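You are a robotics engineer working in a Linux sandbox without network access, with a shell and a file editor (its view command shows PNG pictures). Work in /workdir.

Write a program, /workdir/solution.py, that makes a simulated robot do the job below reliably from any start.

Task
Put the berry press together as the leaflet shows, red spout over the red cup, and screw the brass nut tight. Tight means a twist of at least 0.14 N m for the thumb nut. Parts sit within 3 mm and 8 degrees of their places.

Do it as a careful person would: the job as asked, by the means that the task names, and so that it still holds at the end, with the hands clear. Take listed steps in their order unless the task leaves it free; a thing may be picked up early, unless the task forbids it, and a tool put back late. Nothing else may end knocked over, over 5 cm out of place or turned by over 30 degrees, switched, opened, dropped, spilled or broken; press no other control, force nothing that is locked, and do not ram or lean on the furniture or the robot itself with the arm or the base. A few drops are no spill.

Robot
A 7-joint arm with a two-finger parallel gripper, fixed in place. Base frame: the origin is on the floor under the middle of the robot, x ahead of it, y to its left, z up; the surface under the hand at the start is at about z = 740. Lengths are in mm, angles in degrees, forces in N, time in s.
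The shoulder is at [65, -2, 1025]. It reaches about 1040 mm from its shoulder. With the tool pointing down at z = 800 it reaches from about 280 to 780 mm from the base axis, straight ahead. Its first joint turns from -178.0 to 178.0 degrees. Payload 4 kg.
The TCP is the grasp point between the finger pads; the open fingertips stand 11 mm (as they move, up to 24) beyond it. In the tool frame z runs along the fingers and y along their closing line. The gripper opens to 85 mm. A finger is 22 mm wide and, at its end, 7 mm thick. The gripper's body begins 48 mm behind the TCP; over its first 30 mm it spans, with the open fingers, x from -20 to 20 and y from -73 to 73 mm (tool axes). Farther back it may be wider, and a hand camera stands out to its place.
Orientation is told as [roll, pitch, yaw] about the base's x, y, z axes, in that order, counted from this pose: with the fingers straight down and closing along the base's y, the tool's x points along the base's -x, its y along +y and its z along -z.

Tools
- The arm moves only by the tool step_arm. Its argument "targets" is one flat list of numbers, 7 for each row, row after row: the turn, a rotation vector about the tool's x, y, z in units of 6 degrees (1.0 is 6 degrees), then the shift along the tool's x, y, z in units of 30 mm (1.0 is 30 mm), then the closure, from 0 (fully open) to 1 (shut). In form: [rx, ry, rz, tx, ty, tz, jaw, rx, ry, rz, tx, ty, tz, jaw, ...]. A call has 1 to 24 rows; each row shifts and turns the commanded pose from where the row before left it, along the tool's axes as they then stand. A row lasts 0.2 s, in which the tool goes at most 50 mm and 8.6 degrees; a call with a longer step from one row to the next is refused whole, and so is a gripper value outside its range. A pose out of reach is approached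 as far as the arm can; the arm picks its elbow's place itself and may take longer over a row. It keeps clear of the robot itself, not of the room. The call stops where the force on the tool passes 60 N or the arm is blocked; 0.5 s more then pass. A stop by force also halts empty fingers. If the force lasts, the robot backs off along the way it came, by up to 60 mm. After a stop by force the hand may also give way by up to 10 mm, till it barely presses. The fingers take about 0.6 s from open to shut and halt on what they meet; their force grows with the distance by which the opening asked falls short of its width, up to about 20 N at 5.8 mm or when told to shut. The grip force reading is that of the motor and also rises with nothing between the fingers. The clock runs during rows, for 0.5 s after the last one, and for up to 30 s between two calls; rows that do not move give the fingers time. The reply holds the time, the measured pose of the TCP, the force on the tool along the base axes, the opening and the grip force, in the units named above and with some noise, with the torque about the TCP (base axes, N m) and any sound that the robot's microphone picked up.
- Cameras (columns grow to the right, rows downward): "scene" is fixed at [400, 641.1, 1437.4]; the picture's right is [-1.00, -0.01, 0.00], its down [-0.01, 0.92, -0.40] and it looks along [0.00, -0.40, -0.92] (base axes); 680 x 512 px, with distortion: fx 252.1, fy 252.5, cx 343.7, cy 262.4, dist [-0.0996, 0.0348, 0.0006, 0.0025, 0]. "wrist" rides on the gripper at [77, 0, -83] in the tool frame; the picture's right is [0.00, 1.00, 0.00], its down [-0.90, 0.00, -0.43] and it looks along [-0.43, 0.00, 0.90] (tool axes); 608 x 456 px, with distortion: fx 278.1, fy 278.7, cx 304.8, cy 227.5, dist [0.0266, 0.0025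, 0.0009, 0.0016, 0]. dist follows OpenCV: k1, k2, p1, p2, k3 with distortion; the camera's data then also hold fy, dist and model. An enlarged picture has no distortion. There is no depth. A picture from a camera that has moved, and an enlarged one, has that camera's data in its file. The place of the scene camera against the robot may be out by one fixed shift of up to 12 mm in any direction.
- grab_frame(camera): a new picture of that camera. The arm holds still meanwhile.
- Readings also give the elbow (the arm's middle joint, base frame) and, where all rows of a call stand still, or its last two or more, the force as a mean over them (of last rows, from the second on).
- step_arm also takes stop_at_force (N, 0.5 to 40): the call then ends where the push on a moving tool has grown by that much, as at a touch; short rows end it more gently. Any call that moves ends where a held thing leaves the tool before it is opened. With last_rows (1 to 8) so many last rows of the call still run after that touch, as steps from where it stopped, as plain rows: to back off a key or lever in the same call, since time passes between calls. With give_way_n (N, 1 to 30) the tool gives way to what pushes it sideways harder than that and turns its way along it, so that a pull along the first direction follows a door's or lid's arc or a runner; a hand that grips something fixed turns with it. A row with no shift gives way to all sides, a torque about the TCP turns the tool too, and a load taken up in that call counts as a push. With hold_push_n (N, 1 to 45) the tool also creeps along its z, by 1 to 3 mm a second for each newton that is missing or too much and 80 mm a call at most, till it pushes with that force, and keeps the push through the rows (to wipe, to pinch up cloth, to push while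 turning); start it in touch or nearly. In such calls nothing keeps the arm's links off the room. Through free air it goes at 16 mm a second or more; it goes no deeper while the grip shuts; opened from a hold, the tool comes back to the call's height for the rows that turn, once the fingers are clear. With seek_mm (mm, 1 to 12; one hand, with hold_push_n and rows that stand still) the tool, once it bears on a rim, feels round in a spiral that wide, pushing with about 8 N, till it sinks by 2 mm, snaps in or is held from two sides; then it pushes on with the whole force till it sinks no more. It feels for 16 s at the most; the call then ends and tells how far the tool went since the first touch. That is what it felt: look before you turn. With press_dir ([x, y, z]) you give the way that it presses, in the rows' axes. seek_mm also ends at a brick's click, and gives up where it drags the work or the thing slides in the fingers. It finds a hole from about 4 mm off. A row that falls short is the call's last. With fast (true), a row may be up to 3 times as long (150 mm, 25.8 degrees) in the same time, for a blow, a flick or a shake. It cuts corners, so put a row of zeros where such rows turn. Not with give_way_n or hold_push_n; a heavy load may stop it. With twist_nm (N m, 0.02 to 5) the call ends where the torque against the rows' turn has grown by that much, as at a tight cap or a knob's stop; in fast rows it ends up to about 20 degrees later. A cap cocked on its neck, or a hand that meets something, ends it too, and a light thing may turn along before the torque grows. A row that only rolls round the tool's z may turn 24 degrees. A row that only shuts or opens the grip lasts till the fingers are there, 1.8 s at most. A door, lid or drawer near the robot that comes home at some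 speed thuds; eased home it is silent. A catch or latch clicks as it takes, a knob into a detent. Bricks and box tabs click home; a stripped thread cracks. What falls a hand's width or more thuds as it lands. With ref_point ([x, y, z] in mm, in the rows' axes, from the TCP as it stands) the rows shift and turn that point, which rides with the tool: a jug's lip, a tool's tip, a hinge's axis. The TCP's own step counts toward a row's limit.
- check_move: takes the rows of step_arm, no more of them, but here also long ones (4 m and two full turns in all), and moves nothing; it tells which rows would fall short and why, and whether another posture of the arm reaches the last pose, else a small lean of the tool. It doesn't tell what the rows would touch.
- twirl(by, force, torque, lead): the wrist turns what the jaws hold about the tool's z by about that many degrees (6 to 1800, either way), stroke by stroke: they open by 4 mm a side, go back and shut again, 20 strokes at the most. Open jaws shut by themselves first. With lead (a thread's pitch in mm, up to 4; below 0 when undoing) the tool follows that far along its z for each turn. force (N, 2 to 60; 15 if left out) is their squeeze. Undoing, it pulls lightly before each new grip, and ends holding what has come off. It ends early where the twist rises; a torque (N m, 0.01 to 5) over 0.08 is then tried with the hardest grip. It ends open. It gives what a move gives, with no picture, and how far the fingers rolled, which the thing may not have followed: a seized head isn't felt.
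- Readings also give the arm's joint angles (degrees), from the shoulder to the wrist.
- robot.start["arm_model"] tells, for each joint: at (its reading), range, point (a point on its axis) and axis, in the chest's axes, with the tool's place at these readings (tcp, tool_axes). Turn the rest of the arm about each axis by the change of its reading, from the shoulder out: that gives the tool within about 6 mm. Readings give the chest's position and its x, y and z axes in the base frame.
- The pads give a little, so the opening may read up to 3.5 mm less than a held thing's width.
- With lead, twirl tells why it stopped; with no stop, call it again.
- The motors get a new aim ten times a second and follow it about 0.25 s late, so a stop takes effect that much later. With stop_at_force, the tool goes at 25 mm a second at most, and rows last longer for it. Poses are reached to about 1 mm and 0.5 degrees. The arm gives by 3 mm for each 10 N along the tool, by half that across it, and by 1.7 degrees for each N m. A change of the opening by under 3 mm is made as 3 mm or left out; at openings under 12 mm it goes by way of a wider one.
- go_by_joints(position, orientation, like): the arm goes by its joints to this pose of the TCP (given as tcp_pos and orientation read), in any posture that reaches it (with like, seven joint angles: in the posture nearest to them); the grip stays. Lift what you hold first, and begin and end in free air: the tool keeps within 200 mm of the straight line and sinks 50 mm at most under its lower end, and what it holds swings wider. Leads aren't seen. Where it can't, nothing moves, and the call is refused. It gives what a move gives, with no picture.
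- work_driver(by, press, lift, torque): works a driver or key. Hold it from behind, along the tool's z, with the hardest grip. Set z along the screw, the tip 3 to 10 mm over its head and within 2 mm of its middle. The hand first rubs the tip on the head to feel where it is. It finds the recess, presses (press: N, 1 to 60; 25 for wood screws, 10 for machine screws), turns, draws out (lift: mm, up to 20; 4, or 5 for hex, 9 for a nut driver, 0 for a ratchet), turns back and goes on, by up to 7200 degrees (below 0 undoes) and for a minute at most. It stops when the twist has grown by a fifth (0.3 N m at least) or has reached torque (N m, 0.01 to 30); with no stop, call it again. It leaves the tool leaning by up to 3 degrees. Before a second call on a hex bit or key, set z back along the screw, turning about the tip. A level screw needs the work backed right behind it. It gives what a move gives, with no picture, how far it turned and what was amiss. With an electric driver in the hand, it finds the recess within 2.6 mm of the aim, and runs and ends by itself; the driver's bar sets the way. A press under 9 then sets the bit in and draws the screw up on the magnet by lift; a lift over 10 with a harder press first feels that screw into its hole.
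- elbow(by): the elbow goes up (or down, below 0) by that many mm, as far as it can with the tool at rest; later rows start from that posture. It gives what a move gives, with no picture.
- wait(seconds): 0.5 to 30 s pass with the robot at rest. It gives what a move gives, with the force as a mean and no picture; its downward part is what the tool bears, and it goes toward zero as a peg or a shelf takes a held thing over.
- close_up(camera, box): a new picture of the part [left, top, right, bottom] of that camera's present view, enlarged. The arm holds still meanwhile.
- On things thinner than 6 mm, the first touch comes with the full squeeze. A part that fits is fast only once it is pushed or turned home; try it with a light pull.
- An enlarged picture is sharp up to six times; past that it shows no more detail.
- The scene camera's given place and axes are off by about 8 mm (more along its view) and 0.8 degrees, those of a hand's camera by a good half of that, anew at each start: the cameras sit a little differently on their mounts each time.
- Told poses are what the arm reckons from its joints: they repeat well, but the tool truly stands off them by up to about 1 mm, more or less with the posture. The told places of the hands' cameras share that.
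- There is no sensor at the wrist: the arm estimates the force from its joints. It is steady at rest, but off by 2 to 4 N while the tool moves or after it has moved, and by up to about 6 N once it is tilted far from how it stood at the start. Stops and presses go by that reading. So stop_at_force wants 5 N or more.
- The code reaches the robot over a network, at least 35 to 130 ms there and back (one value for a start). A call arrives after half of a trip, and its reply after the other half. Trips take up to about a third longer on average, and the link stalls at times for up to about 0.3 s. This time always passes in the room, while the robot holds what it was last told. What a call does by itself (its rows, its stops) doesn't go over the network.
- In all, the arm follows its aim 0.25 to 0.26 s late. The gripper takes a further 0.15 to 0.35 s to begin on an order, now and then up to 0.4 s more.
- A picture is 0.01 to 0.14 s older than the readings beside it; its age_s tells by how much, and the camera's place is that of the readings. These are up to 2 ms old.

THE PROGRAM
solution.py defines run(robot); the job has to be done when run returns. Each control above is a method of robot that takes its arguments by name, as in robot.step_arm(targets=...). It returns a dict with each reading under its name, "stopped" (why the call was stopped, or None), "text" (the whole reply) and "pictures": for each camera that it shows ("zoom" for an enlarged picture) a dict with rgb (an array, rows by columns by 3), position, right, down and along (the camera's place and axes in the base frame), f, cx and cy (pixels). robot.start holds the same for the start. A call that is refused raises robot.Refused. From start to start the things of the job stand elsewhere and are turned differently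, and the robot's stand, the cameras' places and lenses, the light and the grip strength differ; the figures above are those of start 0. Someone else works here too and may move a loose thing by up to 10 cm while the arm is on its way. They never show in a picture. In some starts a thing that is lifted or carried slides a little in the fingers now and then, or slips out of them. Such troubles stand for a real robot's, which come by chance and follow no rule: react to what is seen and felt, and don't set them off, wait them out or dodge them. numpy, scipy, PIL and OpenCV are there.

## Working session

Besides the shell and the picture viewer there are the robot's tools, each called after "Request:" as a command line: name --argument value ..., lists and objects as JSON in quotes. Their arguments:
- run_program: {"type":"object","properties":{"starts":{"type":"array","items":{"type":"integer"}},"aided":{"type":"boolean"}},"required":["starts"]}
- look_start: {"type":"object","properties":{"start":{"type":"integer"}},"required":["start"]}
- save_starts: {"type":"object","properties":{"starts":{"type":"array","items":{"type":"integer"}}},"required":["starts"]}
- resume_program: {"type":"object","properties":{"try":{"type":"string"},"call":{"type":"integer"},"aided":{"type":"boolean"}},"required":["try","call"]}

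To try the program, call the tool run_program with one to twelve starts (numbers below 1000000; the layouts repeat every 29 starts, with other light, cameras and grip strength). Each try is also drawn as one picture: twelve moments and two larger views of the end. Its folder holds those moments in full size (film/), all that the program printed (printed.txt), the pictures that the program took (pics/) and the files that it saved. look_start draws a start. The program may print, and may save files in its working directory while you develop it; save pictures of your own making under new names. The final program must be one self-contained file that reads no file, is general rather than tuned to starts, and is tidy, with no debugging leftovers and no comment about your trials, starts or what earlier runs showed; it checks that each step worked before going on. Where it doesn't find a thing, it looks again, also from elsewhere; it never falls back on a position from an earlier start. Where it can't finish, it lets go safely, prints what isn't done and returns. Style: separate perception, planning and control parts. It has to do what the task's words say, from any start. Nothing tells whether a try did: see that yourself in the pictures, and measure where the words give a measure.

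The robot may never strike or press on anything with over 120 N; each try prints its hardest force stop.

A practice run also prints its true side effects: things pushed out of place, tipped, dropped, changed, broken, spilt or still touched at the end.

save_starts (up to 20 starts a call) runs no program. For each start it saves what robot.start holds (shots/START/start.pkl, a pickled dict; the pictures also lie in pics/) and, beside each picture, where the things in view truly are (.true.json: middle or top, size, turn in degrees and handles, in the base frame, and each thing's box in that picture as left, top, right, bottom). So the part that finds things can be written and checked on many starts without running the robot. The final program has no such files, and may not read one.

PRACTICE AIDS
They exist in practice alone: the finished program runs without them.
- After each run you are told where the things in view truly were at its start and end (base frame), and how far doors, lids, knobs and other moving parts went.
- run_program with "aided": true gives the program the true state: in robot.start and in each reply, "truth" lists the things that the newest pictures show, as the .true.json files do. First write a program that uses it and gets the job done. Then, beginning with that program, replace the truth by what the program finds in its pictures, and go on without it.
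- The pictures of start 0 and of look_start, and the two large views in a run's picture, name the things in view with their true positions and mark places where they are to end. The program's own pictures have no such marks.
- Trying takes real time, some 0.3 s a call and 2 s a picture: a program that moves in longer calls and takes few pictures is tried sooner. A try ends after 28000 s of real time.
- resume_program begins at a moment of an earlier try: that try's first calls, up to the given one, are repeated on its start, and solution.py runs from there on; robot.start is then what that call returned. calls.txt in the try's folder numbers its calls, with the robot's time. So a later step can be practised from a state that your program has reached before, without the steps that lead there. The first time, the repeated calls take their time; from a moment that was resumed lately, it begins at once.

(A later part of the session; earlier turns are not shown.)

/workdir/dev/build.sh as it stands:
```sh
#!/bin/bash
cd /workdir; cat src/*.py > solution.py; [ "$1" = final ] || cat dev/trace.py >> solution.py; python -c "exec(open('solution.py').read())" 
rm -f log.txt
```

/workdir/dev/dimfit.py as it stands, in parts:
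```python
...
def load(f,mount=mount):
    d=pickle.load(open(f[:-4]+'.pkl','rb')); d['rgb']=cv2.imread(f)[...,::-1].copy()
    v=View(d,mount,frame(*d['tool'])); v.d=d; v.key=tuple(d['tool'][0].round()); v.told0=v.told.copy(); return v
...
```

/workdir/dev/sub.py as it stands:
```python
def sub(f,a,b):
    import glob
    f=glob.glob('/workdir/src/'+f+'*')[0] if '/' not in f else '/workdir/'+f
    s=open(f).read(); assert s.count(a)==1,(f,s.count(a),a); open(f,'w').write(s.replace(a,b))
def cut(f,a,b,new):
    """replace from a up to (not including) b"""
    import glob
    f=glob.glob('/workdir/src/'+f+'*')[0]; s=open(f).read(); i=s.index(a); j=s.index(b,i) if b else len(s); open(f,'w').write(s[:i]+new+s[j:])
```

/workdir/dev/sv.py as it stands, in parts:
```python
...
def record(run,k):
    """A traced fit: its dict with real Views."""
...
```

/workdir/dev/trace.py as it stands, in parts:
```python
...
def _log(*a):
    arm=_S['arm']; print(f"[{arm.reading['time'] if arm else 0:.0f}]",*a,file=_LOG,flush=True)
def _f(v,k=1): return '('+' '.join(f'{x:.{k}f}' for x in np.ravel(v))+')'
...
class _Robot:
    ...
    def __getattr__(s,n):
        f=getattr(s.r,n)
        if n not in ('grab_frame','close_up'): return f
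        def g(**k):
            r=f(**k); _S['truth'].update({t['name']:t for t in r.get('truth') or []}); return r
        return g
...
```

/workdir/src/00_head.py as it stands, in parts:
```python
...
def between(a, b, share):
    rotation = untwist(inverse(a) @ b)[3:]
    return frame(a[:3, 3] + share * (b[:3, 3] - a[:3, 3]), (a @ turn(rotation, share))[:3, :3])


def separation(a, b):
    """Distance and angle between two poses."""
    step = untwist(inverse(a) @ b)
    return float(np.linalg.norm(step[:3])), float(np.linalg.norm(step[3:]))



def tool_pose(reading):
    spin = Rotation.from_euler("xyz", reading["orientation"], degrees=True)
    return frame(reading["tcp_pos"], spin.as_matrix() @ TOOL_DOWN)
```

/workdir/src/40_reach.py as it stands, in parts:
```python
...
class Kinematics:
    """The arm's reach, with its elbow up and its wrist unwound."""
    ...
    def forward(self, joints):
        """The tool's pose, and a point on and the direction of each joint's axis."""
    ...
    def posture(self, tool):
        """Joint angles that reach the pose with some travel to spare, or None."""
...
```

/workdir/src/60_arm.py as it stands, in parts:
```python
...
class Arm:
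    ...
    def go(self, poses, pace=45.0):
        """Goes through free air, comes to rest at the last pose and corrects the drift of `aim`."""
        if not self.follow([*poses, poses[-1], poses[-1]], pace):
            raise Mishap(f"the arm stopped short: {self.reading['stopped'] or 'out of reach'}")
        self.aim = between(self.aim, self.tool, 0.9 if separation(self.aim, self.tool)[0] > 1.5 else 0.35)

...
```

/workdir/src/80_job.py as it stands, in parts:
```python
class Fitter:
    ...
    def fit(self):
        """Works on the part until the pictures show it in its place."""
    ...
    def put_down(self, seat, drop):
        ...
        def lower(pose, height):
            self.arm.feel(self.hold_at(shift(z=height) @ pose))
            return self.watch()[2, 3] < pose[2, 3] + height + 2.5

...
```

View /workdir/runs/020_start1/film.png

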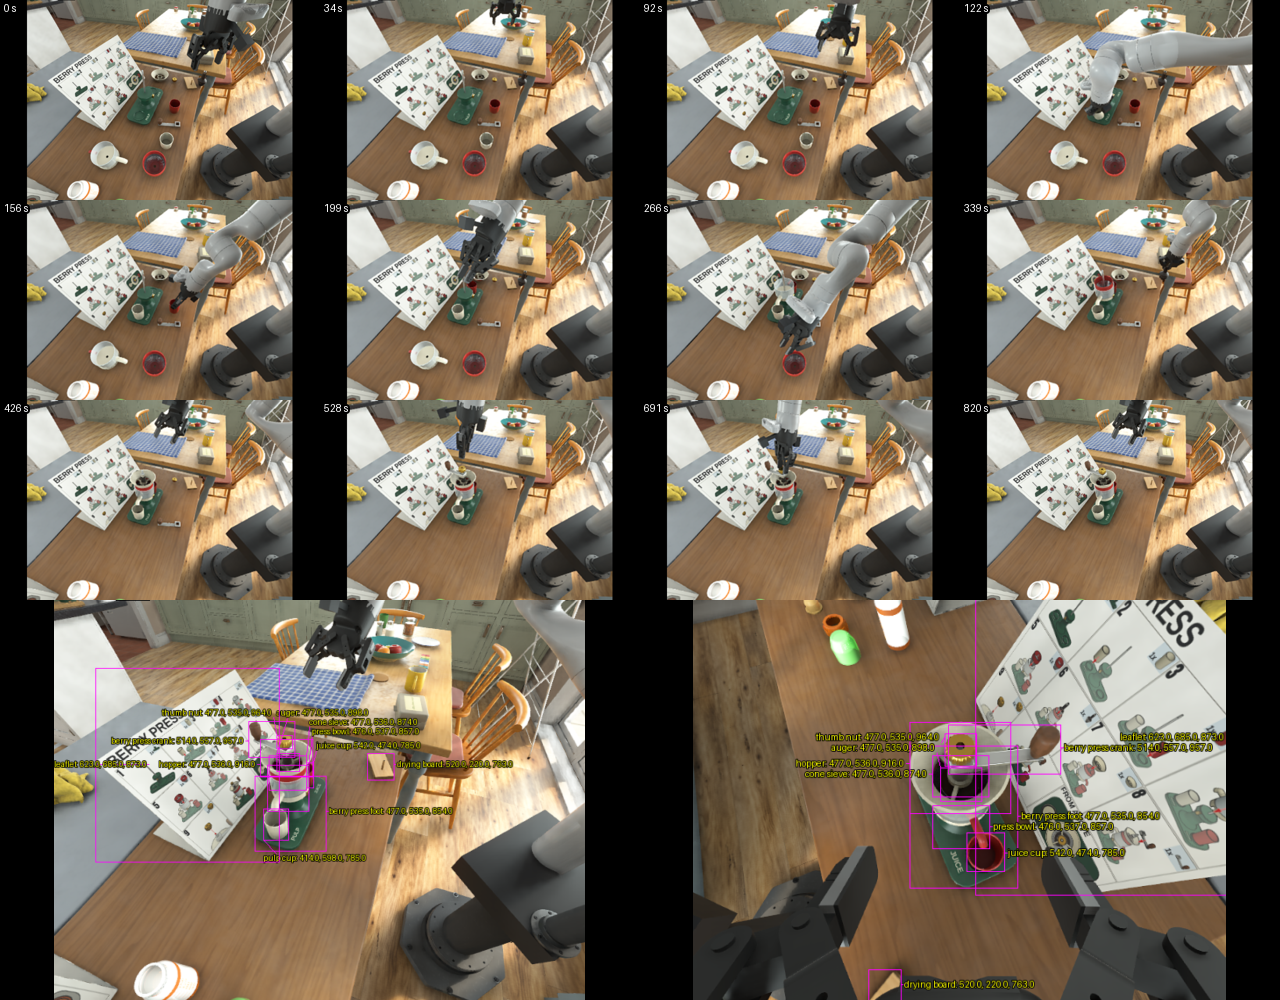

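```bash
cd /workdir && python - <<'EOF'
exec(open('/workdir/dev/sub.py').read())
sub('60','''        self.aim = between(self.aim, self.tool, 0.9''','''        if abs(self.reading["joint angles"][2]) > 20:
            with suppress(self.robot.Refused):
                self.reading = self.robot.elbow(by=200)
        self.aim = between(self.aim, self.tool, 0.9''')
sub('80','height + 2.5','height + 3.2')
sub('dev/trace.py','''        if n not in ('grab_frame','close_up'): return f
''','''        if n in ('elbow','go_by_joints'):
            def e(**k):
                a=_S['arm']; j=a.reading['joint angles']
                try: r=f(**k)
                except Exception as x: _log('  REFUSED',n,x); raise
                _log('  ',n,_f(j,0),'->',_f(r['joint angles'],0),_f(separation(a.tool,tool_pose(r))),round(r['time']-a.reading['time'],1),r['stopped'] or ''); return r
            return e
        if n not in ('grab_frame','close_up'): return f
''')
EOF
dev/build.sh
```

```text
(no output)
```

Request:
run_program --starts '[0,2,3,4,6,7,8,9]' --aided true

```text
start 0: the program ran to its end; ended at 909 s after 460 calls; force stops 0; side effects: none; picture: runs/021_start0/film.png
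truly, at the start (base frame, mm): berry press foot middle [456.0, 532.0, 854.0], turned -40.0 degrees; pulp cup middle [252.0, 440.0, 769.0], turned -169.0 degrees; juice cup middle [422.0, 171.0, 769.0], turned -15.0 degrees; press bowl middle [239.0, 788.0, 773.0], turned 43.0 degrees; cone sieve middle [134.0, 593.0, 774.0], turned -71.0 degrees; auger middle [483.0, 274.0, 806.0], turned -42.0 degrees; hopper middle [627.0, 327.0, 755.0], turned -90.0 degrees; berry press crank middle [365.0, 348.0, 762.0], turned -113.0 degrees; thumb nut middle [581.0, 184.0, 749.0], turned 152.0 degrees; green hood middle [57.0, 750.0, 765.0], turned -45.0 degrees; drying board middle [500.0, 260.0, 763.0], turned -42.0 degrees
truly, at the end (base frame, mm): berry press foot middle [456.0, 532.0, 854.0], turned -40.0 degrees; pulp cup middle [388.0, 589.0, 785.0], turned -179.0 degrees; juice cup middle [525.0, 475.0, 785.0], turned 81.0 degrees; press bowl middle [455.0, 534.0, 857.0], turned -40.0 degrees; cone sieve middle [456.0, 533.0, 874.0], turned -153.0 degrees; auger middle [456.0, 533.0, 898.0], turned -6.0 degrees; hopper middle [456.0, 532.0, 916.0], turned -54.0 degrees; berry press crank middle [499.0, 528.0, 957.0], turned -6.0 degrees; thumb nut middle [456.0, 532.0, 964.0], turned -173.0 degrees; drying board middle [500.0, 260.0, 763.0], turned -42.0 degrees; leaflet middle [601.0, 673.0, 873.0], turned -44.0 degrees
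truly, parts that move: egg box lid turns from 0 (shut) to 150 (open) degrees: -0 at the start, -0 to -0 on the way, -0 at the end
The press is put together and its nut is tight.
['the arm stopped short: out of reach', 'the arm stopped short: out of reach'] 90

start 2: the program ran to its end; ended at 658 s after 321 calls; force stops 0; side effects: none; picture: runs/021_start2/film.png
truly, at the start (base frame, mm): berry press foot middle [399.0, 472.0, 854.0], turned -47.0 degrees; pulp cup middle [306.0, 378.0, 769.0], turned -9.0 degrees; juice cup middle [405.0, 145.0, 769.0], turned -123.0 degrees; press bowl middle [216.0, 647.0, 773.0], turned 135.0 degrees; cone sieve middle [102.0, 519.0, 774.0], turned -33.0 degrees; auger middle [375.0, 291.0, 794.0], turned -170.0 degrees; hopper middle [573.0, 337.0, 755.0], turned -118.0 degrees; berry press crank middle [206.0, 365.0, 762.0], turned -36.0 degrees; thumb nut middle [624.0, 224.0, 749.0], turned 54.0 degrees; egg box lid middle [630.0, -106.0, 814.0], turned to -0.0 degrees (shut 0.0, open 150.0); egg box middle [629.0, -106.0, 773.0], turned 145.0 degrees; drying board middle [479.0, 192.0, 763.0], turned -45.0 degrees
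truly, at the end (base frame, mm): berry press foot middle [399.0, 472.0, 854.0], turned -47.0 degrees; pulp cup middle [338.0, 538.0, 785.0], turned -9.0 degrees; juice cup middle [460.0, 406.0, 785.0], turned -171.0 degrees; press bowl middle [397.0, 473.0, 857.0], turned -49.0 degrees; cone sieve middle [398.0, 471.0, 874.0], turned -123.0 degrees; auger middle [398.0, 472.0, 898.0], turned 127.0 degrees; hopper middle [399.0, 472.0, 917.0], turned -90.0 degrees; berry press crank middle [206.0, 365.0, 762.0], turned -36.0 degrees; thumb nut middle [624.0, 224.0, 749.0], turned 54.0 degrees; green hood middle [21.0, 714.0, 765.0], turned -45.0 degrees; orange feeding bottle middle [110.0, 795.0, 799.0], turned -45.0 degrees
truly, parts that move: egg box lid turns from 0 (shut) to 150 (open) degrees: -0 at the start, -0 to -0 on the way, -0 at the end
Not done: the crank could not be fitted: the arm stopped short: out of reach. Still to fit: crank, nut; the nut is not known to be tight.
['the arm stopped short: out of reach', 'the arm stopped short: out of reach', 'the arm stopped short: out of reach', 'the arm stopped short: out of reach', 'the arm stopped short: out of reach', 'the arm stopped short: out of reach', 'the arm stopped short: out of reach', 'the arm stopped short: out of reach'] 79

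start 3: the program ran to its end; ended at 777 s after 421 calls; force stops 1, the hardest at 67 N; side effects: bp nut on the floor; picture: runs/021_start3/film.png
truly, at the start (base frame, mm): berry press foot middle [476.0, 496.0, 854.0], turned -51.0 degrees; pulp cup middle [133.0, 539.0, 769.0], turned 93.0 degrees; juice cup middle [470.0, 152.0, 769.0], turned -120.0 degrees; press bowl middle [219.0, 724.0, 773.0], turned 54.0 degrees; cone sieve middle [63.0, 633.0, 774.0], turned 44.0 degrees; auger middle [359.0, 258.0, 794.0], turned -124.0 degrees; hopper middle [655.0, 338.0, 755.0], turned 118.0 degrees; berry press crank middle [256.0, 436.0, 762.0], turned -112.0 degrees; thumb nut middle [569.0, 166.0, 754.0], turned -45.0 degrees; egg box lid middle [665.0, -70.0, 814.0], turned to -0.0 degrees (shut 0.0, open 150.0); egg box middle [665.0, -71.0, 773.0], turned 145.0 degrees; drying board middle [515.0, 228.0, 763.0], turned -45.0 degrees
truly, at the end (base frame, mm): berry press foot middle [476.0, 496.0, 854.0], turned -51.0 degrees; hopper middle [476.0, 496.0, 916.0], turned 158.0 degrees; green hood middle [57.0, 750.0, 765.0], turned -45.0 degrees; orange feeding bottle middle [145.0, 831.0, 799.0], turned -45.0 degrees; orange screw ring middle [-10.0, 810.0, 750.0], turned -45.0 degrees; green feeding bottle middle [82.0, 909.0, 799.0], turned -45.0 degrees
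truly, parts that move: egg box lid turns from 0 (shut) to 150 (open) degrees: -0 at the start, -0 to -0 on the way, -0 at the end
Not done: the nut is nowhere to be seen. Still to fit: nut; the nut is not known to be tight.
["it isn't in the jaws as it should be", 'the arm stopped short: stopped in row 24'] 119

start 4: the program ran to its end; ended at 1030 s after 508 calls; force stops 0; side effects: none; picture: runs/021_start4/film.png
truly, at the start (base frame, mm): berry press foot middle [746.0, 202.0, 854.0], turned -85.0 degrees; pulp cup middle [538.0, 359.0, 769.0], turned 171.0 degrees; juice cup middle [575.0, 81.0, 769.0], turned 68.0 degrees; press bowl middle [744.0, 470.0, 773.0], turned -118.0 degrees; cone sieve middle [548.0, 473.0, 774.0], turned -107.0 degrees; auger middle [497.0, -34.0, 794.0], turned 140.0 degrees; hopper middle [745.0, -36.0, 755.0], turned -149.0 degrees; berry press crank middle [603.0, 181.0, 762.0], turned -28.0 degrees; thumb nut middle [534.0, -114.0, 753.0], turned -109.0 degrees
truly, at the end (base frame, mm): berry press foot middle [745.0, 202.0, 854.0], turned -86.0 degrees; pulp cup middle [738.0, 290.0, 785.0], turned 116.0 degrees; juice cup middle [753.0, 113.0, 785.0], turned 116.0 degrees; press bowl middle [746.0, 203.0, 857.0], turned -86.0 degrees; cone sieve middle [746.0, 201.0, 874.0], turned -133.0 degrees; auger middle [746.0, 202.0, 898.0], turned -170.0 degrees; hopper middle [747.0, 202.0, 916.0], turned -128.0 degrees; berry press crank middle [753.0, 159.0, 957.0], turned -80.0 degrees; thumb nut middle [745.0, 202.0, 964.0], turned 69.0 degrees; leaflet middle [941.0, 184.0, 873.0], turned -90.0 degrees
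truly, parts that move: egg box lid turns from 0 (shut) to 150 (open) degrees: -0 at the start, -0 to -0 on the way, -0 at the end
The press is put together and its nut is tight.
['there is no safe way to take hold of it', 'there is no safe way to take hold of it', 'there is no safe way to take hold of it', 'the arm stopped short: out of reach'] 108

start 6: the program ran to its end; ended at 511 s after 220 calls; force stops 0; side effects: none; picture: runs/021_start6/film.png
truly, at the start (base frame, mm): berry press foot middle [504.0, 438.0, 854.0], turned -56.0 degrees; pulp cup middle [388.0, 617.0, 769.0], turned 55.0 degrees; juice cup middle [431.0, 301.0, 769.0], turned 63.0 degrees; press bowl middle [293.0, 762.0, 773.0], turned -145.0 degrees; cone sieve middle [188.0, 560.0, 774.0], turned 61.0 degrees; auger middle [413.0, 245.0, 772.0], turned -132.0 degrees; hopper middle [666.0, 287.0, 755.0], turned 148.0 degrees; berry press crank middle [297.0, 407.0, 762.0], turned 44.0 degrees; thumb nut middle [530.0, 141.0, 752.0], turned 57.0 degrees; drying board middle [516.0, 206.0, 763.0], turned -75.0 degrees
truly, at the end (base frame, mm): berry press foot middle [504.0, 438.0, 854.0], turned -56.0 degrees; pulp cup middle [455.0, 513.0, 785.0], turned -1.0 degrees; juice cup middle [554.0, 364.0, 785.0], turned 50.0 degrees; press bowl middle [503.0, 440.0, 857.0], turned -56.0 degrees; cone sieve middle [505.0, 438.0, 874.0], turned 51.0 degrees; auger middle [413.0, 245.0, 772.0], turned -132.0 degrees; hopper middle [666.0, 287.0, 755.0], turned 148.0 degrees; berry press crank middle [297.0, 407.0, 762.0], turned 44.0 degrees; thumb nut middle [530.0, 141.0, 752.0], turned 57.0 degrees; drying board middle [516.0, 206.0, 763.0], turned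 -75.0 degrees
truly, parts that move: egg box lid turns from 0 (shut) to 150 (open) degrees: -0 at the start, -0 to -0 on the way, -0 at the end
Not done: the auger could not be fitted: the arm stopped short: out of reach. Still to fit: auger, hopper, crank, nut; the nut is not known to be tight.
['the arm stopped short: out of reach', 'the arm stopped short: out of reach', 'the arm stopped short: out of reach', 'the arm stopped short: out of reach', 'the arm stopped short: out of reach', 'the arm stopped short: out of reach', 'the arm stopped short: out of reach', 'the arm stopped short: out of reach'] 71

start 7: the program ran to its end; ended at 540 s after 239 calls; force stops 0; side effects: none; picture: runs/021_start7/film.png
truly, at the start (base frame, mm): berry press foot middle [435.0, 513.0, 854.0], turned -45.0 degrees; pulp cup middle [163.0, 643.0, 769.0], turned -15.0 degrees; juice cup middle [359.0, 376.0, 769.0], turned 134.0 degrees; press bowl middle [260.0, 745.0, 773.0], turned 154.0 degrees; cone sieve middle [111.0, 503.0, 774.0], turned 102.0 degrees; auger middle [450.0, 168.0, 794.0], turned 146.0 degrees; hopper middle [586.0, 326.0, 755.0], turned -147.0 degrees; berry press crank middle [262.0, 475.0, 762.0], turned 173.0 degrees; thumb nut middle [609.0, 206.0, 749.0], turned -83.0 degrees; drying board middle [499.0, 210.0, 763.0], turned -40.0 degrees
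truly, at the end (base frame, mm): berry press foot middle [435.0, 513.0, 854.0], turned -45.0 degrees; pulp cup middle [372.0, 576.0, 785.0], turned -75.0 degrees; juice cup middle [499.0, 450.0, 785.0], turned -166.0 degrees; press bowl middle [434.0, 514.0, 857.0], turned -45.0 degrees; cone sieve middle [435.0, 513.0, 874.0], turned 12.0 degrees; auger middle [450.0, 168.0, 794.0], turned 146.0 degrees; hopper middle [586.0, 326.0, 755.0], turned -147.0 degrees; berry press crank middle [262.0, 475.0, 762.0], turned 173.0 degrees; thumb nut middle [609.0, 206.0, 749.0], turned -83.0 degrees; drying board middle [499.0, 210.0, 763.0], turned -40.0 degrees; leaflet middle [608.0, 618.0, 873.0], turned -46.0 degrees
truly, parts that move: egg box lid turns from 0 (shut) to 150 (open) degrees: -0 at the start, -0 to -0 on the way, -0 at the end
Not done: the auger could not be fitted: the arm stopped short: out of reach. Still to fit: auger, hopper, crank, nut; the nut is not known to be tight.
['the arm stopped short: out of reach', 'the arm stopped short: out of reach', 'the arm stopped short: out of reach', 'the arm stopped short: out of reach', 'the arm stopped short: out of reach', 'the arm stopped short: out of reach', 'the arm stopped short: out of reach'] 70

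start 8: the program ran to its end; ended at 658 s after 359 calls; force stops 0; side effects: bp nut is still touched; picture: runs/021_start8/film.png
truly, at the start (base frame, mm): berry press foot middle [489.0, 529.0, 854.0], turned -46.0 degrees; pulp cup middle [228.0, 595.0, 769.0], turned -37.0 degrees; juice cup middle [341.0, 389.0, 769.0], turned -130.0 degrees; press bowl middle [289.0, 704.0, 773.0], turned -28.0 degrees; cone sieve middle [294.0, 512.0, 774.0], turned 51.0 degrees; auger middle [595.0, 150.0, 763.0], turned 92.0 degrees; hopper middle [651.0, 344.0, 755.0], turned -3.0 degrees; berry press crank middle [430.0, 346.0, 762.0], turned 86.0 degrees; thumb nut middle [503.0, 157.0, 749.0], turned -177.0 degrees; drying board middle [529.0, 273.0, 763.0], turned -49.0 degrees
truly, at the end (base frame, mm): berry press foot middle [488.0, 528.0, 854.0], turned -47.0 degrees; pulp cup middle [427.0, 594.0, 785.0], turned -115.0 degrees; juice cup middle [549.0, 462.0, 785.0], turned -151.0 degrees; press bowl middle [486.0, 529.0, 857.0], turned -47.0 degrees; cone sieve middle [488.0, 527.0, 874.0], turned 18.0 degrees; auger middle [488.0, 528.0, 898.0], turned 111.0 degrees; hopper middle [488.0, 528.0, 916.0], turned -4.0 degrees; berry press crank middle [528.0, 544.0, 957.0], turned 21.0 degrees; thumb nut middle [507.0, 328.0, 961.0], turned 172.0 degrees; drying board middle [529.0, 273.0, 763.0], turned -49.0 degrees; leaflet middle [630.0, 681.0, 873.0], turned -39.0 degrees
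truly, parts that move: egg box lid turns from 0 (shut) to 150 (open) degrees: -0 at the start, -0 to -0 on the way, -0 at the end
Not done: it found no way there; nothing moved. Still to fit: nut; the nut is not known to be tight.
['it is no longer where it was', 'the arm stopped short: out of reach', 'the arm stopped short: out of reach'] 92

start 9: the program ran to its end; ended at 480 s after 246 calls; force stops 0; side effects: bp hopper is still touched; picture: runs/021_start9/film.png
truly, at the start (base frame, mm): berry press foot middle [314.0, 489.0, 854.0], turned 131.0 degrees; pulp cup middle [174.0, 435.0, 769.0], turned -174.0 degrees; juice cup middle [284.0, 319.0, 769.0], turned 11.0 degrees; press bowl middle [162.0, 670.0, 773.0], turned 39.0 degrees; cone sieve middle [-9.0, 670.0, 774.0], turned 136.0 degrees; auger middle [358.0, 243.0, 806.0], turned -45.0 degrees; hopper middle [482.0, 355.0, 755.0], turned 127.0 degrees; berry press crank middle [80.0, 485.0, 762.0], turned 49.0 degrees; thumb nut middle [462.0, 227.0, 749.0], turned 80.0 degrees; drying board middle [373.0, 228.0, 763.0], turned -45.0 degrees; leaflet middle [457.0, 679.0, 873.0], turned -46.0 degrees
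truly, at the end (base frame, mm): berry press foot middle [314.0, 489.0, 854.0], turned 131.0 degrees; pulp cup middle [374.0, 421.0, 785.0], turned -147.0 degrees; juice cup middle [254.0, 557.0, 785.0], turned 84.0 degrees; press bowl middle [315.0, 487.0, 857.0], turned 131.0 degrees; cone sieve middle [315.0, 488.0, 874.0], turned 43.0 degrees; auger middle [314.0, 489.0, 898.0], turned -93.0 degrees; hopper middle [291.0, 528.0, 1069.0], turned 136.0 degrees; berry press crank middle [80.0, 485.0, 762.0], turned 49.0 degrees; thumb nut middle [462.0, 227.0, 749.0], turned 80.0 degrees; leaflet middle [457.0, 679.0, 873.0], turned -46.0 degrees; drying board middle [373.0, 228.0, 763.0], turned -45.0 degrees
truly, parts that move: egg box lid turns from 0 (shut) to 150 (open) degrees: -0 at the start, -0 to -0 on the way, -0 at the end
Not done: it found no way there; nothing moved. Still to fit: hopper, crank, nut; the nut is not known to be tight.
['the arm stopped short: out of reach', 'the arm stopped short: out of reach', 'the arm stopped short: out of reach'] 77
```

```bash
cd /workdir; for s in 0 2 4 6 7 8 9; do echo == $s; grep -E "follow False .*reach|REFUSED" runs/021_start$s/log.txt | sed -E 's/out of reach, approached as far as the arm can: //; s/F \([^)]*\)//; s/follow False//' | cut -c1-230 | head -3; done; grep -E "elbow|go_by" runs/021_start7/log.txt | head -24 | cut -c1-120; python -c "
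import pickle
d=pickle.load(open('shots/7/start.pkl','rb')); print(d.keys()); print(d['arm_model'])"
```

```text
== 0
[342]     off(-57.2 31.2 -0.8) 25.6deg at (468 403 1059)  w 85.2 (4 87 -141 86 -90 -102 175)  ['row 8 (row 8: joint 7 at its end (1 is at the shoulder); short by 8.0 mm and 3.0 degrees)']
[518]     off(9.1 -12.9 222.6) 3.2deg at (383 360 1060)  w 46.0 (175 -37 95 87 39 78 -10)  ['row 13 (row 13: joint 1 at its end (1 is at the shoulder); short by 16.0 mm and 3.0 degrees)']
== 2
[241]     off(73.6 -27.5 -0.1) 5.4deg at (253 469 1060)  w 85.2 (175 -26 93 107 34 40 -13)  ['row 13 (row 13: joint 1 at its end (1 is at the shoulder); short by 10.0 mm and 1.0 degrees)']
[536]     off(-229.3 78.3 -0.6) 104.8deg at (86 330 1060)  w 84.9 (38 24 -101 113 52 90 -122)  ["row 5 (row 5: the arm would meet the robot's body; short by 11.0 mm and 5.0 degrees)"]
[555]     off(-228.3 78.0 0.6) 104.6deg at (87 330 1061)  w 84.9 (36 23 -100 113 51 88 -120)  ["row 5 (row 5: the arm would meet the robot's body; short by 10.0 mm and 4.0 degrees)"]
== 4
[593]     off(-4.4 22.6 0.1) 6.9deg at (563 -33 1061)  w 85.3 (-175 -46 -109 77 -73 117 131)  ['row 18 (row 18: joint 1, 6 at its end (1 is at the shoulder); short by 6.0 mm and 2.0 degrees)']
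[594]     off(-0.4 2.7 -10.5) 0.2deg at (563 -30 1080)  w 85.3 (-176 -44 -110 75 -72 118 128)  ['row 1 (row 1: joint 1, 6 at its end (1 is at the shoulder); short by 11.0 mm and 0.0 degrees)']
== 6
[190]     off(30.8 1.5 1.4) 12.8deg at (435 348 1062)  w 84.8 (175 -36 90 100 65 75 -77)  ['row 12 (row 12: joint 1 at its end (1 is at the shoulder); short by 4.0 mm and 1.0 degrees)']
[358]     off(52.6 -29.2 0.6) 20.4deg at (259 325 1061)  w 85.2 (108 93 164 106 119 -118 -171)  ["row 23 (row 23: the arm would meet the robot's body; short by 14.0 mm and 5.0 degrees)"]
[389]     off(55.1 -31.4 0.3) 21.9deg at (261 323 1061)  w 85.2 (-88 -11 -172 106 42 73 -107)  ["row 22 (row 22: the arm would meet the robot's body; short by 7.0 mm and 2.0 degrees)"]
== 7
[397]     off(36.3 -29.2 -0.2) 17.2deg at (308 272 1061)  w 85.0 (-87 -12 -161 107 40 73 -109)  ["row 23 (row 23: the arm would meet the robot's body; short by 6.0 mm and 2.0 degrees)"]
[419]     off(35.5 -28.6 -0.1) 17.0deg at (308 272 1061)  w 85.0 (-86 -12 -160 107 40 73 -109)  ["row 23 (row 23: the arm would meet the robot's body; short by 7.0 mm and 2.0 degrees)"]
[442]     off(36.1 -28.1 -0.8) 16.9deg at (308 273 1060)  w 85.0 (-88 -12 -162 107 40 73 -109)  ["row 23 (row 23: the arm would meet the robot's body; short by 6.0 mm and 2.0 degrees)"]
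== 8
[656]     off(59.7 -161.5 -83.1) 7.4deg at (500 328 937)  w 29.2 (175 -61 92 85 65 83 -29)  ['row 8 (row 8: joint 1 at its end (1 is at the shoulder); short by 6.0 mm and 0.0 degrees)']
[657]     off(-145.2 -14.6 134.5) 20.6deg at (504 328 935)  w 29.2 (175 -63 90 85 67 85 -31)  ['row 2 (row 2: joint 1 at its end (1 is at the shoulder); short by 25.0 mm and 3.0 degrees)']
[658]     off(0.7 -1.6 -106.6) 0.4deg at (505 326 984)  w 29.2 (175 -58 89 80 62 88 -27)  ['row 2 (row 2: joint 1 at its end (1 is at the shoulder); short by 29.0 mm and 0.0 degrees)']
== 9
[347]     off(-35.0 22.3 -0.2) 17.2deg at (372 364 1060)  w 85.2 (12 94 -159 97 -95 -117 176)  ['row 15 (row 15: joint 6, 7 at its end (1 is at the shoulder); short by 3.0 mm and 1.0 degrees)']
[478]     off(54.5 -30.6 59.9) 2.4deg at (315 473 1086)  w 6.0 (175 -44 94 88 21 58 -50)  ['row 23 (row 23: joint 1 at its end (1 is at the shoulder); short by 10.0 mm and 1.0 degrees)']
[479]     off(266.9 -180.6 279.4) 50.9deg at (315 474 1086)  w 6.0 (175 -44 94 88 21 58 -50)  ['row 2 (row 2: joint 1 at its end (1 is at the shoulder); short by 32.0 mm and 4.0 degrees)']
[1]    go_by_joints (37 14 -8 82 2 84 135) -> (47 6 4 98 -1 52 1) (67.1 137.8) 7.5 
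[22]    elbow (101 41 27 57 18 82 -86) -> (96 40 16 56 26 84 -90) (0.2 0.1) 1.3 
[31]    elbow (-2 39 -39 66 -12 77 84) -> (9 35 -16 67 -26 80 93) (0.4 0.0) 1.8 
[38]    elbow (40 41 28 47 -8 83 -41) -> (35 40 13 47 2 83 -46) (1.1 0.2) 1.3 
[49]    elbow (52 5 -37 107 6 40 -5) -> (52 5 -37 107 6 40 -5) (0.1 0.0) 0.9 
[83]    elbow (34 9 -22 104 6 36 -6) -> (34 9 -22 104 6 36 -6) (0.1 0.0) 0.9 
[88]    elbow (-9 46 -53 67 -9 74 84) -> (4 39 -21 67 -32 80 99) (0.4 0.0) 1.9 
[104]    elbow (110 43 -30 61 60 100 -115) -> (110 43 -30 61 60 100 -115) (0.2 0.0) 0.8 
[113]    elbow (58 48 -43 86 52 44 -45) -> (74 41 -13 87 19 34 -22) (0.5 0.1) 2.1 
[159]    elbow (17 27 34 89 -48 100 135) -> (10 26 24 89 -45 97 132) (0.4 0.0) 1.2 
[169]    elbow (79 27 22 116 12 24 -56) -> (79 27 22 116 12 24 -56) (0.4 0.0) 0.8 
[171]    elbow (79 27 22 116 12 24 -56) -> (79 27 22 116 12 24 -56) (0.0 0.0) 0.8 
[184]    elbow (28 44 -20 85 4 36 31) -> (32 43 -12 85 -6 36 39) (0.3 0.1) 1.2 
[207]    elbow (58 24 -24 85 17 42 -13) -> (76 21 1 86 -1 41 0) (0.2 0.0) 1.7 
[214]    elbow (86 25 -28 92 62 61 -95) -> (86 25 -28 92 62 61 -95) (0.1 0.0) 0.8 
[240]    elbow (46 85 -89 43 46 94 88) -> (58 67 -16 44 -21 88 117) (0.3 0.0) 3.3 
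[312]    elbow (28 9 -30 104 10 36 -9) -> (28 9 -30 104 10 36 -9) (0.1 0.1) 0.9 
[317]    elbow (-11 49 -61 66 -2 74 79) -> (8 38 -15 67 -35 82 101) (0.2 0.1) 2.3 
[343]    elbow (44 40 -25 116 -77 19 132) -> (48 39 -18 116 -80 23 134) (0.2 0.0) 1.1 
[359]    elbow (97 21 34 95 22 37 -52) -> (81 19 11 94 36 41 -64) (0.4 0.1) 1.7 
[378]    elbow (30 10 -28 104 9 36 -8) -> (30 10 -28 104 9 36 -8) (0.2 0.0) 0.9 
[398]    go_by_joints (-82 -10 -155 103 39 77 -104) -> (43 6 -5 97 0 52 -0) (112.0 69.2) 7.5 
[420]    go_by_joints (-85 -10 -159 103 39 77 -105) -> (46 6 -2 97 0 52 0) (112.2 69.1) 7.6 
[443]    go_by_joints (-83 -10 -156 103 39 77 -104) -> (41 6 -7 97 1 52 -1) (111.0 68.8) 7.5 
dict_keys(['stopped', 'text', 'time', 'tcp_pos', 'orientation', 'ft_force', 'wrist_torque', 'grip_width', 'gripper_force', 'joint angles', 'elbow', 'chest position', 'chest axes', 'pictures', 'arm_model'])
{'at': [36.98, 15.54, -7.92, 90.32, 2.2, 74.22, 134.83], 'range': [[-175.0, 175.0], [-126.0, 126.0], [-175.0, 175.0], [2.0, 145.0], [-175.0, 175.0], [-117.0, 117.0], [-175.0, 175.0]], 'point': [[60.0, 0.0, -128.4], [63.2, -4.3, 0.0], [112.1, 24.5, 202.7], [152.7, 63.0, 405.6], [289.5, 209.9, 349.4], [361.2, 282.4, 320.7], [361.3, 282.7, 153.3]], 'axis': [[0.0, 0.0, 1.0], [-0.6016, 0.7988, 0.0], [-0.214, -0.1612, -0.9634], [-0.7019, 0.7113, 0.0369], [-0.6782, -0.6832, 0.2708], [-0.7097, 0.7045, -0.0001], [-0.0009, -0.0008, 1.0]], 'slides': [False, False, False, False, False, False, False], 'tcp': [361.4, 282.8, 11.2], 'tool_axes': [[-1.0, -0.0007, -0.0009], [-0.0007, 1.0, 0.0008], [0.0009, 0.0008, -1.0]]}
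```

```bash
cd /workdir && python - <<'EOF'
exec(open('/workdir/dev/sv.py').read())
K=Kinematics(pickle.load(open('/workdir/shots/7/start.pkl','rb')))
for j in [(-88,-12,-162,107,40,73,-109),(38,24,-101,113,52,90,-122),(108,93,164,106,119,-118,-171),(-88,-11,-172,106,42,73,-107)]:
    T,P,A=K.forward(np.array(j,float)); print(T[:3,3].round(),'elbow',P[3].round(),'wrist',P[5].round(),K.posture(T).round())
EOF
grep -B12 -m1 MISHAP runs/021_start3/log.txt | cut -c1-200 | tail -8;  grep -A8 -m1 MISHAP runs/021_start3/log.txt | cut -c1-330; grep -B3 -A1 -m1 MISHAP runs/021_start4/log.txt | cut -c1-200;  grep -B4 -m1 MISHAP runs/021_start8/log.txt | cut -c1-200; grep "PLAN auger" runs/021_start8/log.txt
```

```text
[ 307.  272. 1056.] elbow [  39.   89. 1436.] wrist [ 116.  354. 1286.] [  83.   11.    3.  107.   41.   77. -114.]
[  83.  327. 1061.] elbow [ 198.   92. 1412.] wrist [ -60.  249. 1324.] [117.  -2.   2. 115.  34.  69. -99.]
[ 257.  326. 1063.] elbow [ -53.  405. 1001.] wrist [  54.  365. 1294.] [  93.   12.    3.  106.   42.   77. -112.]
[ 266.  320. 1063.] elbow [  39.   81. 1438.] wrist [  65.  360. 1295.] [  91.   11.    3.  106.   42.   76. -110.]
[630]   follow False {'stop_at_force': 8.0} off(-1.2 -1.3 6.5) 4.7deg at (470 488 999) F (-1.6 -1.5 0.6) w 28.9 (46 33 -7 74 6 53 0) stopped in row 1: the force on the tool changed by as much as was a
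[630] o87 watch nut s0.81 c0.73 at(476.5 493.1 979.1) tilt 5.7 moved(0.4 -0.0 -1.3)(0.3 -0.6 -0.0) err(4.8 3.4 6.8) ttilt 62 dyaw -11.2
[632]   follow False {'stop_at_force': 8.0} off(-0.7 -2.4 15.7) 5.1deg at (469 487 999) F (-0.7 -0.9 -0.3) w 28.9 (46 33 -7 73 6 54 0) stopped in row 2: the force on the tool changed by as much as was
[633]   follow False {'stop_at_force': 8.0} off(-0.6 -2.7 15.8) 5.8deg at (469 487 999) F (-0.9 -1.8 0.1) w 28.9 (46 33 -7 74 6 52 0) stopped in row 2: the force on the tool changed by as much as was 
[633] o88 watch nut s0.57 c0.49 at(479.7 498.6 966.9) tilt 12.4 moved(3.5 5.8 -12.1)(0.6 -2.1 -0.1) err(6.6 6.2 -0.9) ttilt 61 dyaw -7.5
[635]   follow True {'stop_at_force': 8.0} off(-4.0 -2.6 -2.0) 7.2deg at (462 475 1025) F (0.7 0.2 -0.1) w 28.9 (45 30 -8 74 6 56 1)  []
[635] o89 watch nut s0.13 c0.00 at(6006.2 9788.1 -18440.3) tilt 28.8 moved(5533.8 9301.9 -19432.5)(-0.8 0.4 -0.1) err(3409.1 5730.3 -11855.5) ttilt 62 dyaw 8.4
[635] MISHAP it isn't in the jaws as it should be
[635] MISHAP it isn't in the jaws as it should be
[642]   follow False  off(59.3 35.5 -58.1) 8.3deg at (610 194 765) F (-2.0 -1.5 4.5) w 28.9 (18 46 -1 102 -6 12 2) stopped in row 24: the force on the tool passed its limit at 67 N (the readings are from after the stop); the  []
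[642] MISHAP the arm stopped short: stopped in row 24: the force on the tool passed its limit at 67 N (the readings are from after the stop); the commanded pose is now the measured one
[644]   follow True  off(-2.8 -0.3 -1.6) 0.1deg at (608 194 1088) F (-1.3 -1.3 -1.0) w 28.9 (20 22 2 75 -3 62 -2)  []
[644]    go_by_joints (20 22 2 75 -3 62 -2) -> (20 6 1 97 -0 52 0) (101.0 5.8) 1.9 
[653] o90 locate nut s0.64 c0.00 at(457.7 476.5 1002.4) tilt 71.7 moved(-14.7 -9.7 10.2)(-37.7 69.6 -13.4) err(820.2 -567.4 996.4) ttilt 0 dyaw 70.0
[670]    elbow (-22 56 -74 63 11 80 76) -> (-6 40 -22 64 -30 85 102) (0.3 0.1) 2.6 
[673] detect nut 3 ['0.35(645 539)', '0.17(384 510)', '0.17(414 449)']
[681] o91 locate nut s0.63 c0.19 at(628.2 533.6 751.3) tilt 6.3 moved(-16.9 -5.6 -4.6)(-2.6 5.8 -0.0) err(983.2 -513.0 751.7) ttilt 0 dyaw 38.9
[108]    elbow (101 11 45 104 23 50 -63) -> (101 10 45 104 23 50 -63) (0.1 0.0) 0.9 
[114] o2 locate pulp cup s0.67 c0.90 at(535.5 355.8 805.8) tilt 172.7 moved(-1.8 -3.9 62.4)(-0.0 174.6 7.8) err(0.1 -0.6 8.1) ttilt 0 dyaw 8.8
[114] PLAN pulp cup None
[114] MISHAP there is no safe way to take hold of it
[119]    go_by_joints (-1 34 16 68 -49 97 114) -> (18 6 5 98 -1 52 1) (41.9 84.6) 6.6 
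[160]    elbow (23 28 39 89 -49 102 137) -> (19 27 33 89 -47 100 135) (0.9 0.0) 1.1 
[161] o10 locate juice cup s0.85 c0.98 at(340.6 388.5 741.1) tilt 0.5 moved(1.9 -1.1 1.1)(0.3 -0.5 -0.0) err(-0.6 -0.6 1.1) ttilt 0 dyaw 130.0
[161] PLAN juice cup c0.6 36/20>31/20 d0 S0 play10 seat(550.2 464.2 756.6)
[168] o11 pick_up juice cup s0.01 c0.00 at(339.3 386.9 741.1) tilt 0.5 moved(-1.3 -1.6 -0.0)(0.0 -0.0 -0.0) err(-43.8 -78.2 1.1) ttilt 0 dyaw 131.0
[170] MISHAP it is no longer where it was
[407] PLAN auger c16.8 -56/28>53/82 d4 S0 play12 seat(488.1 529.2 844.7)
```

```bash
cd /workdir && ls && wc -l src/*.py
```

```text
dev
pics
runs
shots
solution.py
src
start0
view
  105 src/00_head.py
   80 src/10_mesh.py
   91 src/15_shapes.py
   31 src/17_parts.py
  173 src/20_view.py
  100 src/25_fit.py
   35 src/30_calibrate.py
  149 src/32_detect.py
   89 src/40_reach.py
  224 src/42_plan.py
  102 src/44_seats.py
  118 src/60_arm.py
  105 src/70_scout.py
  194 src/80_job.py
 1596 total
```

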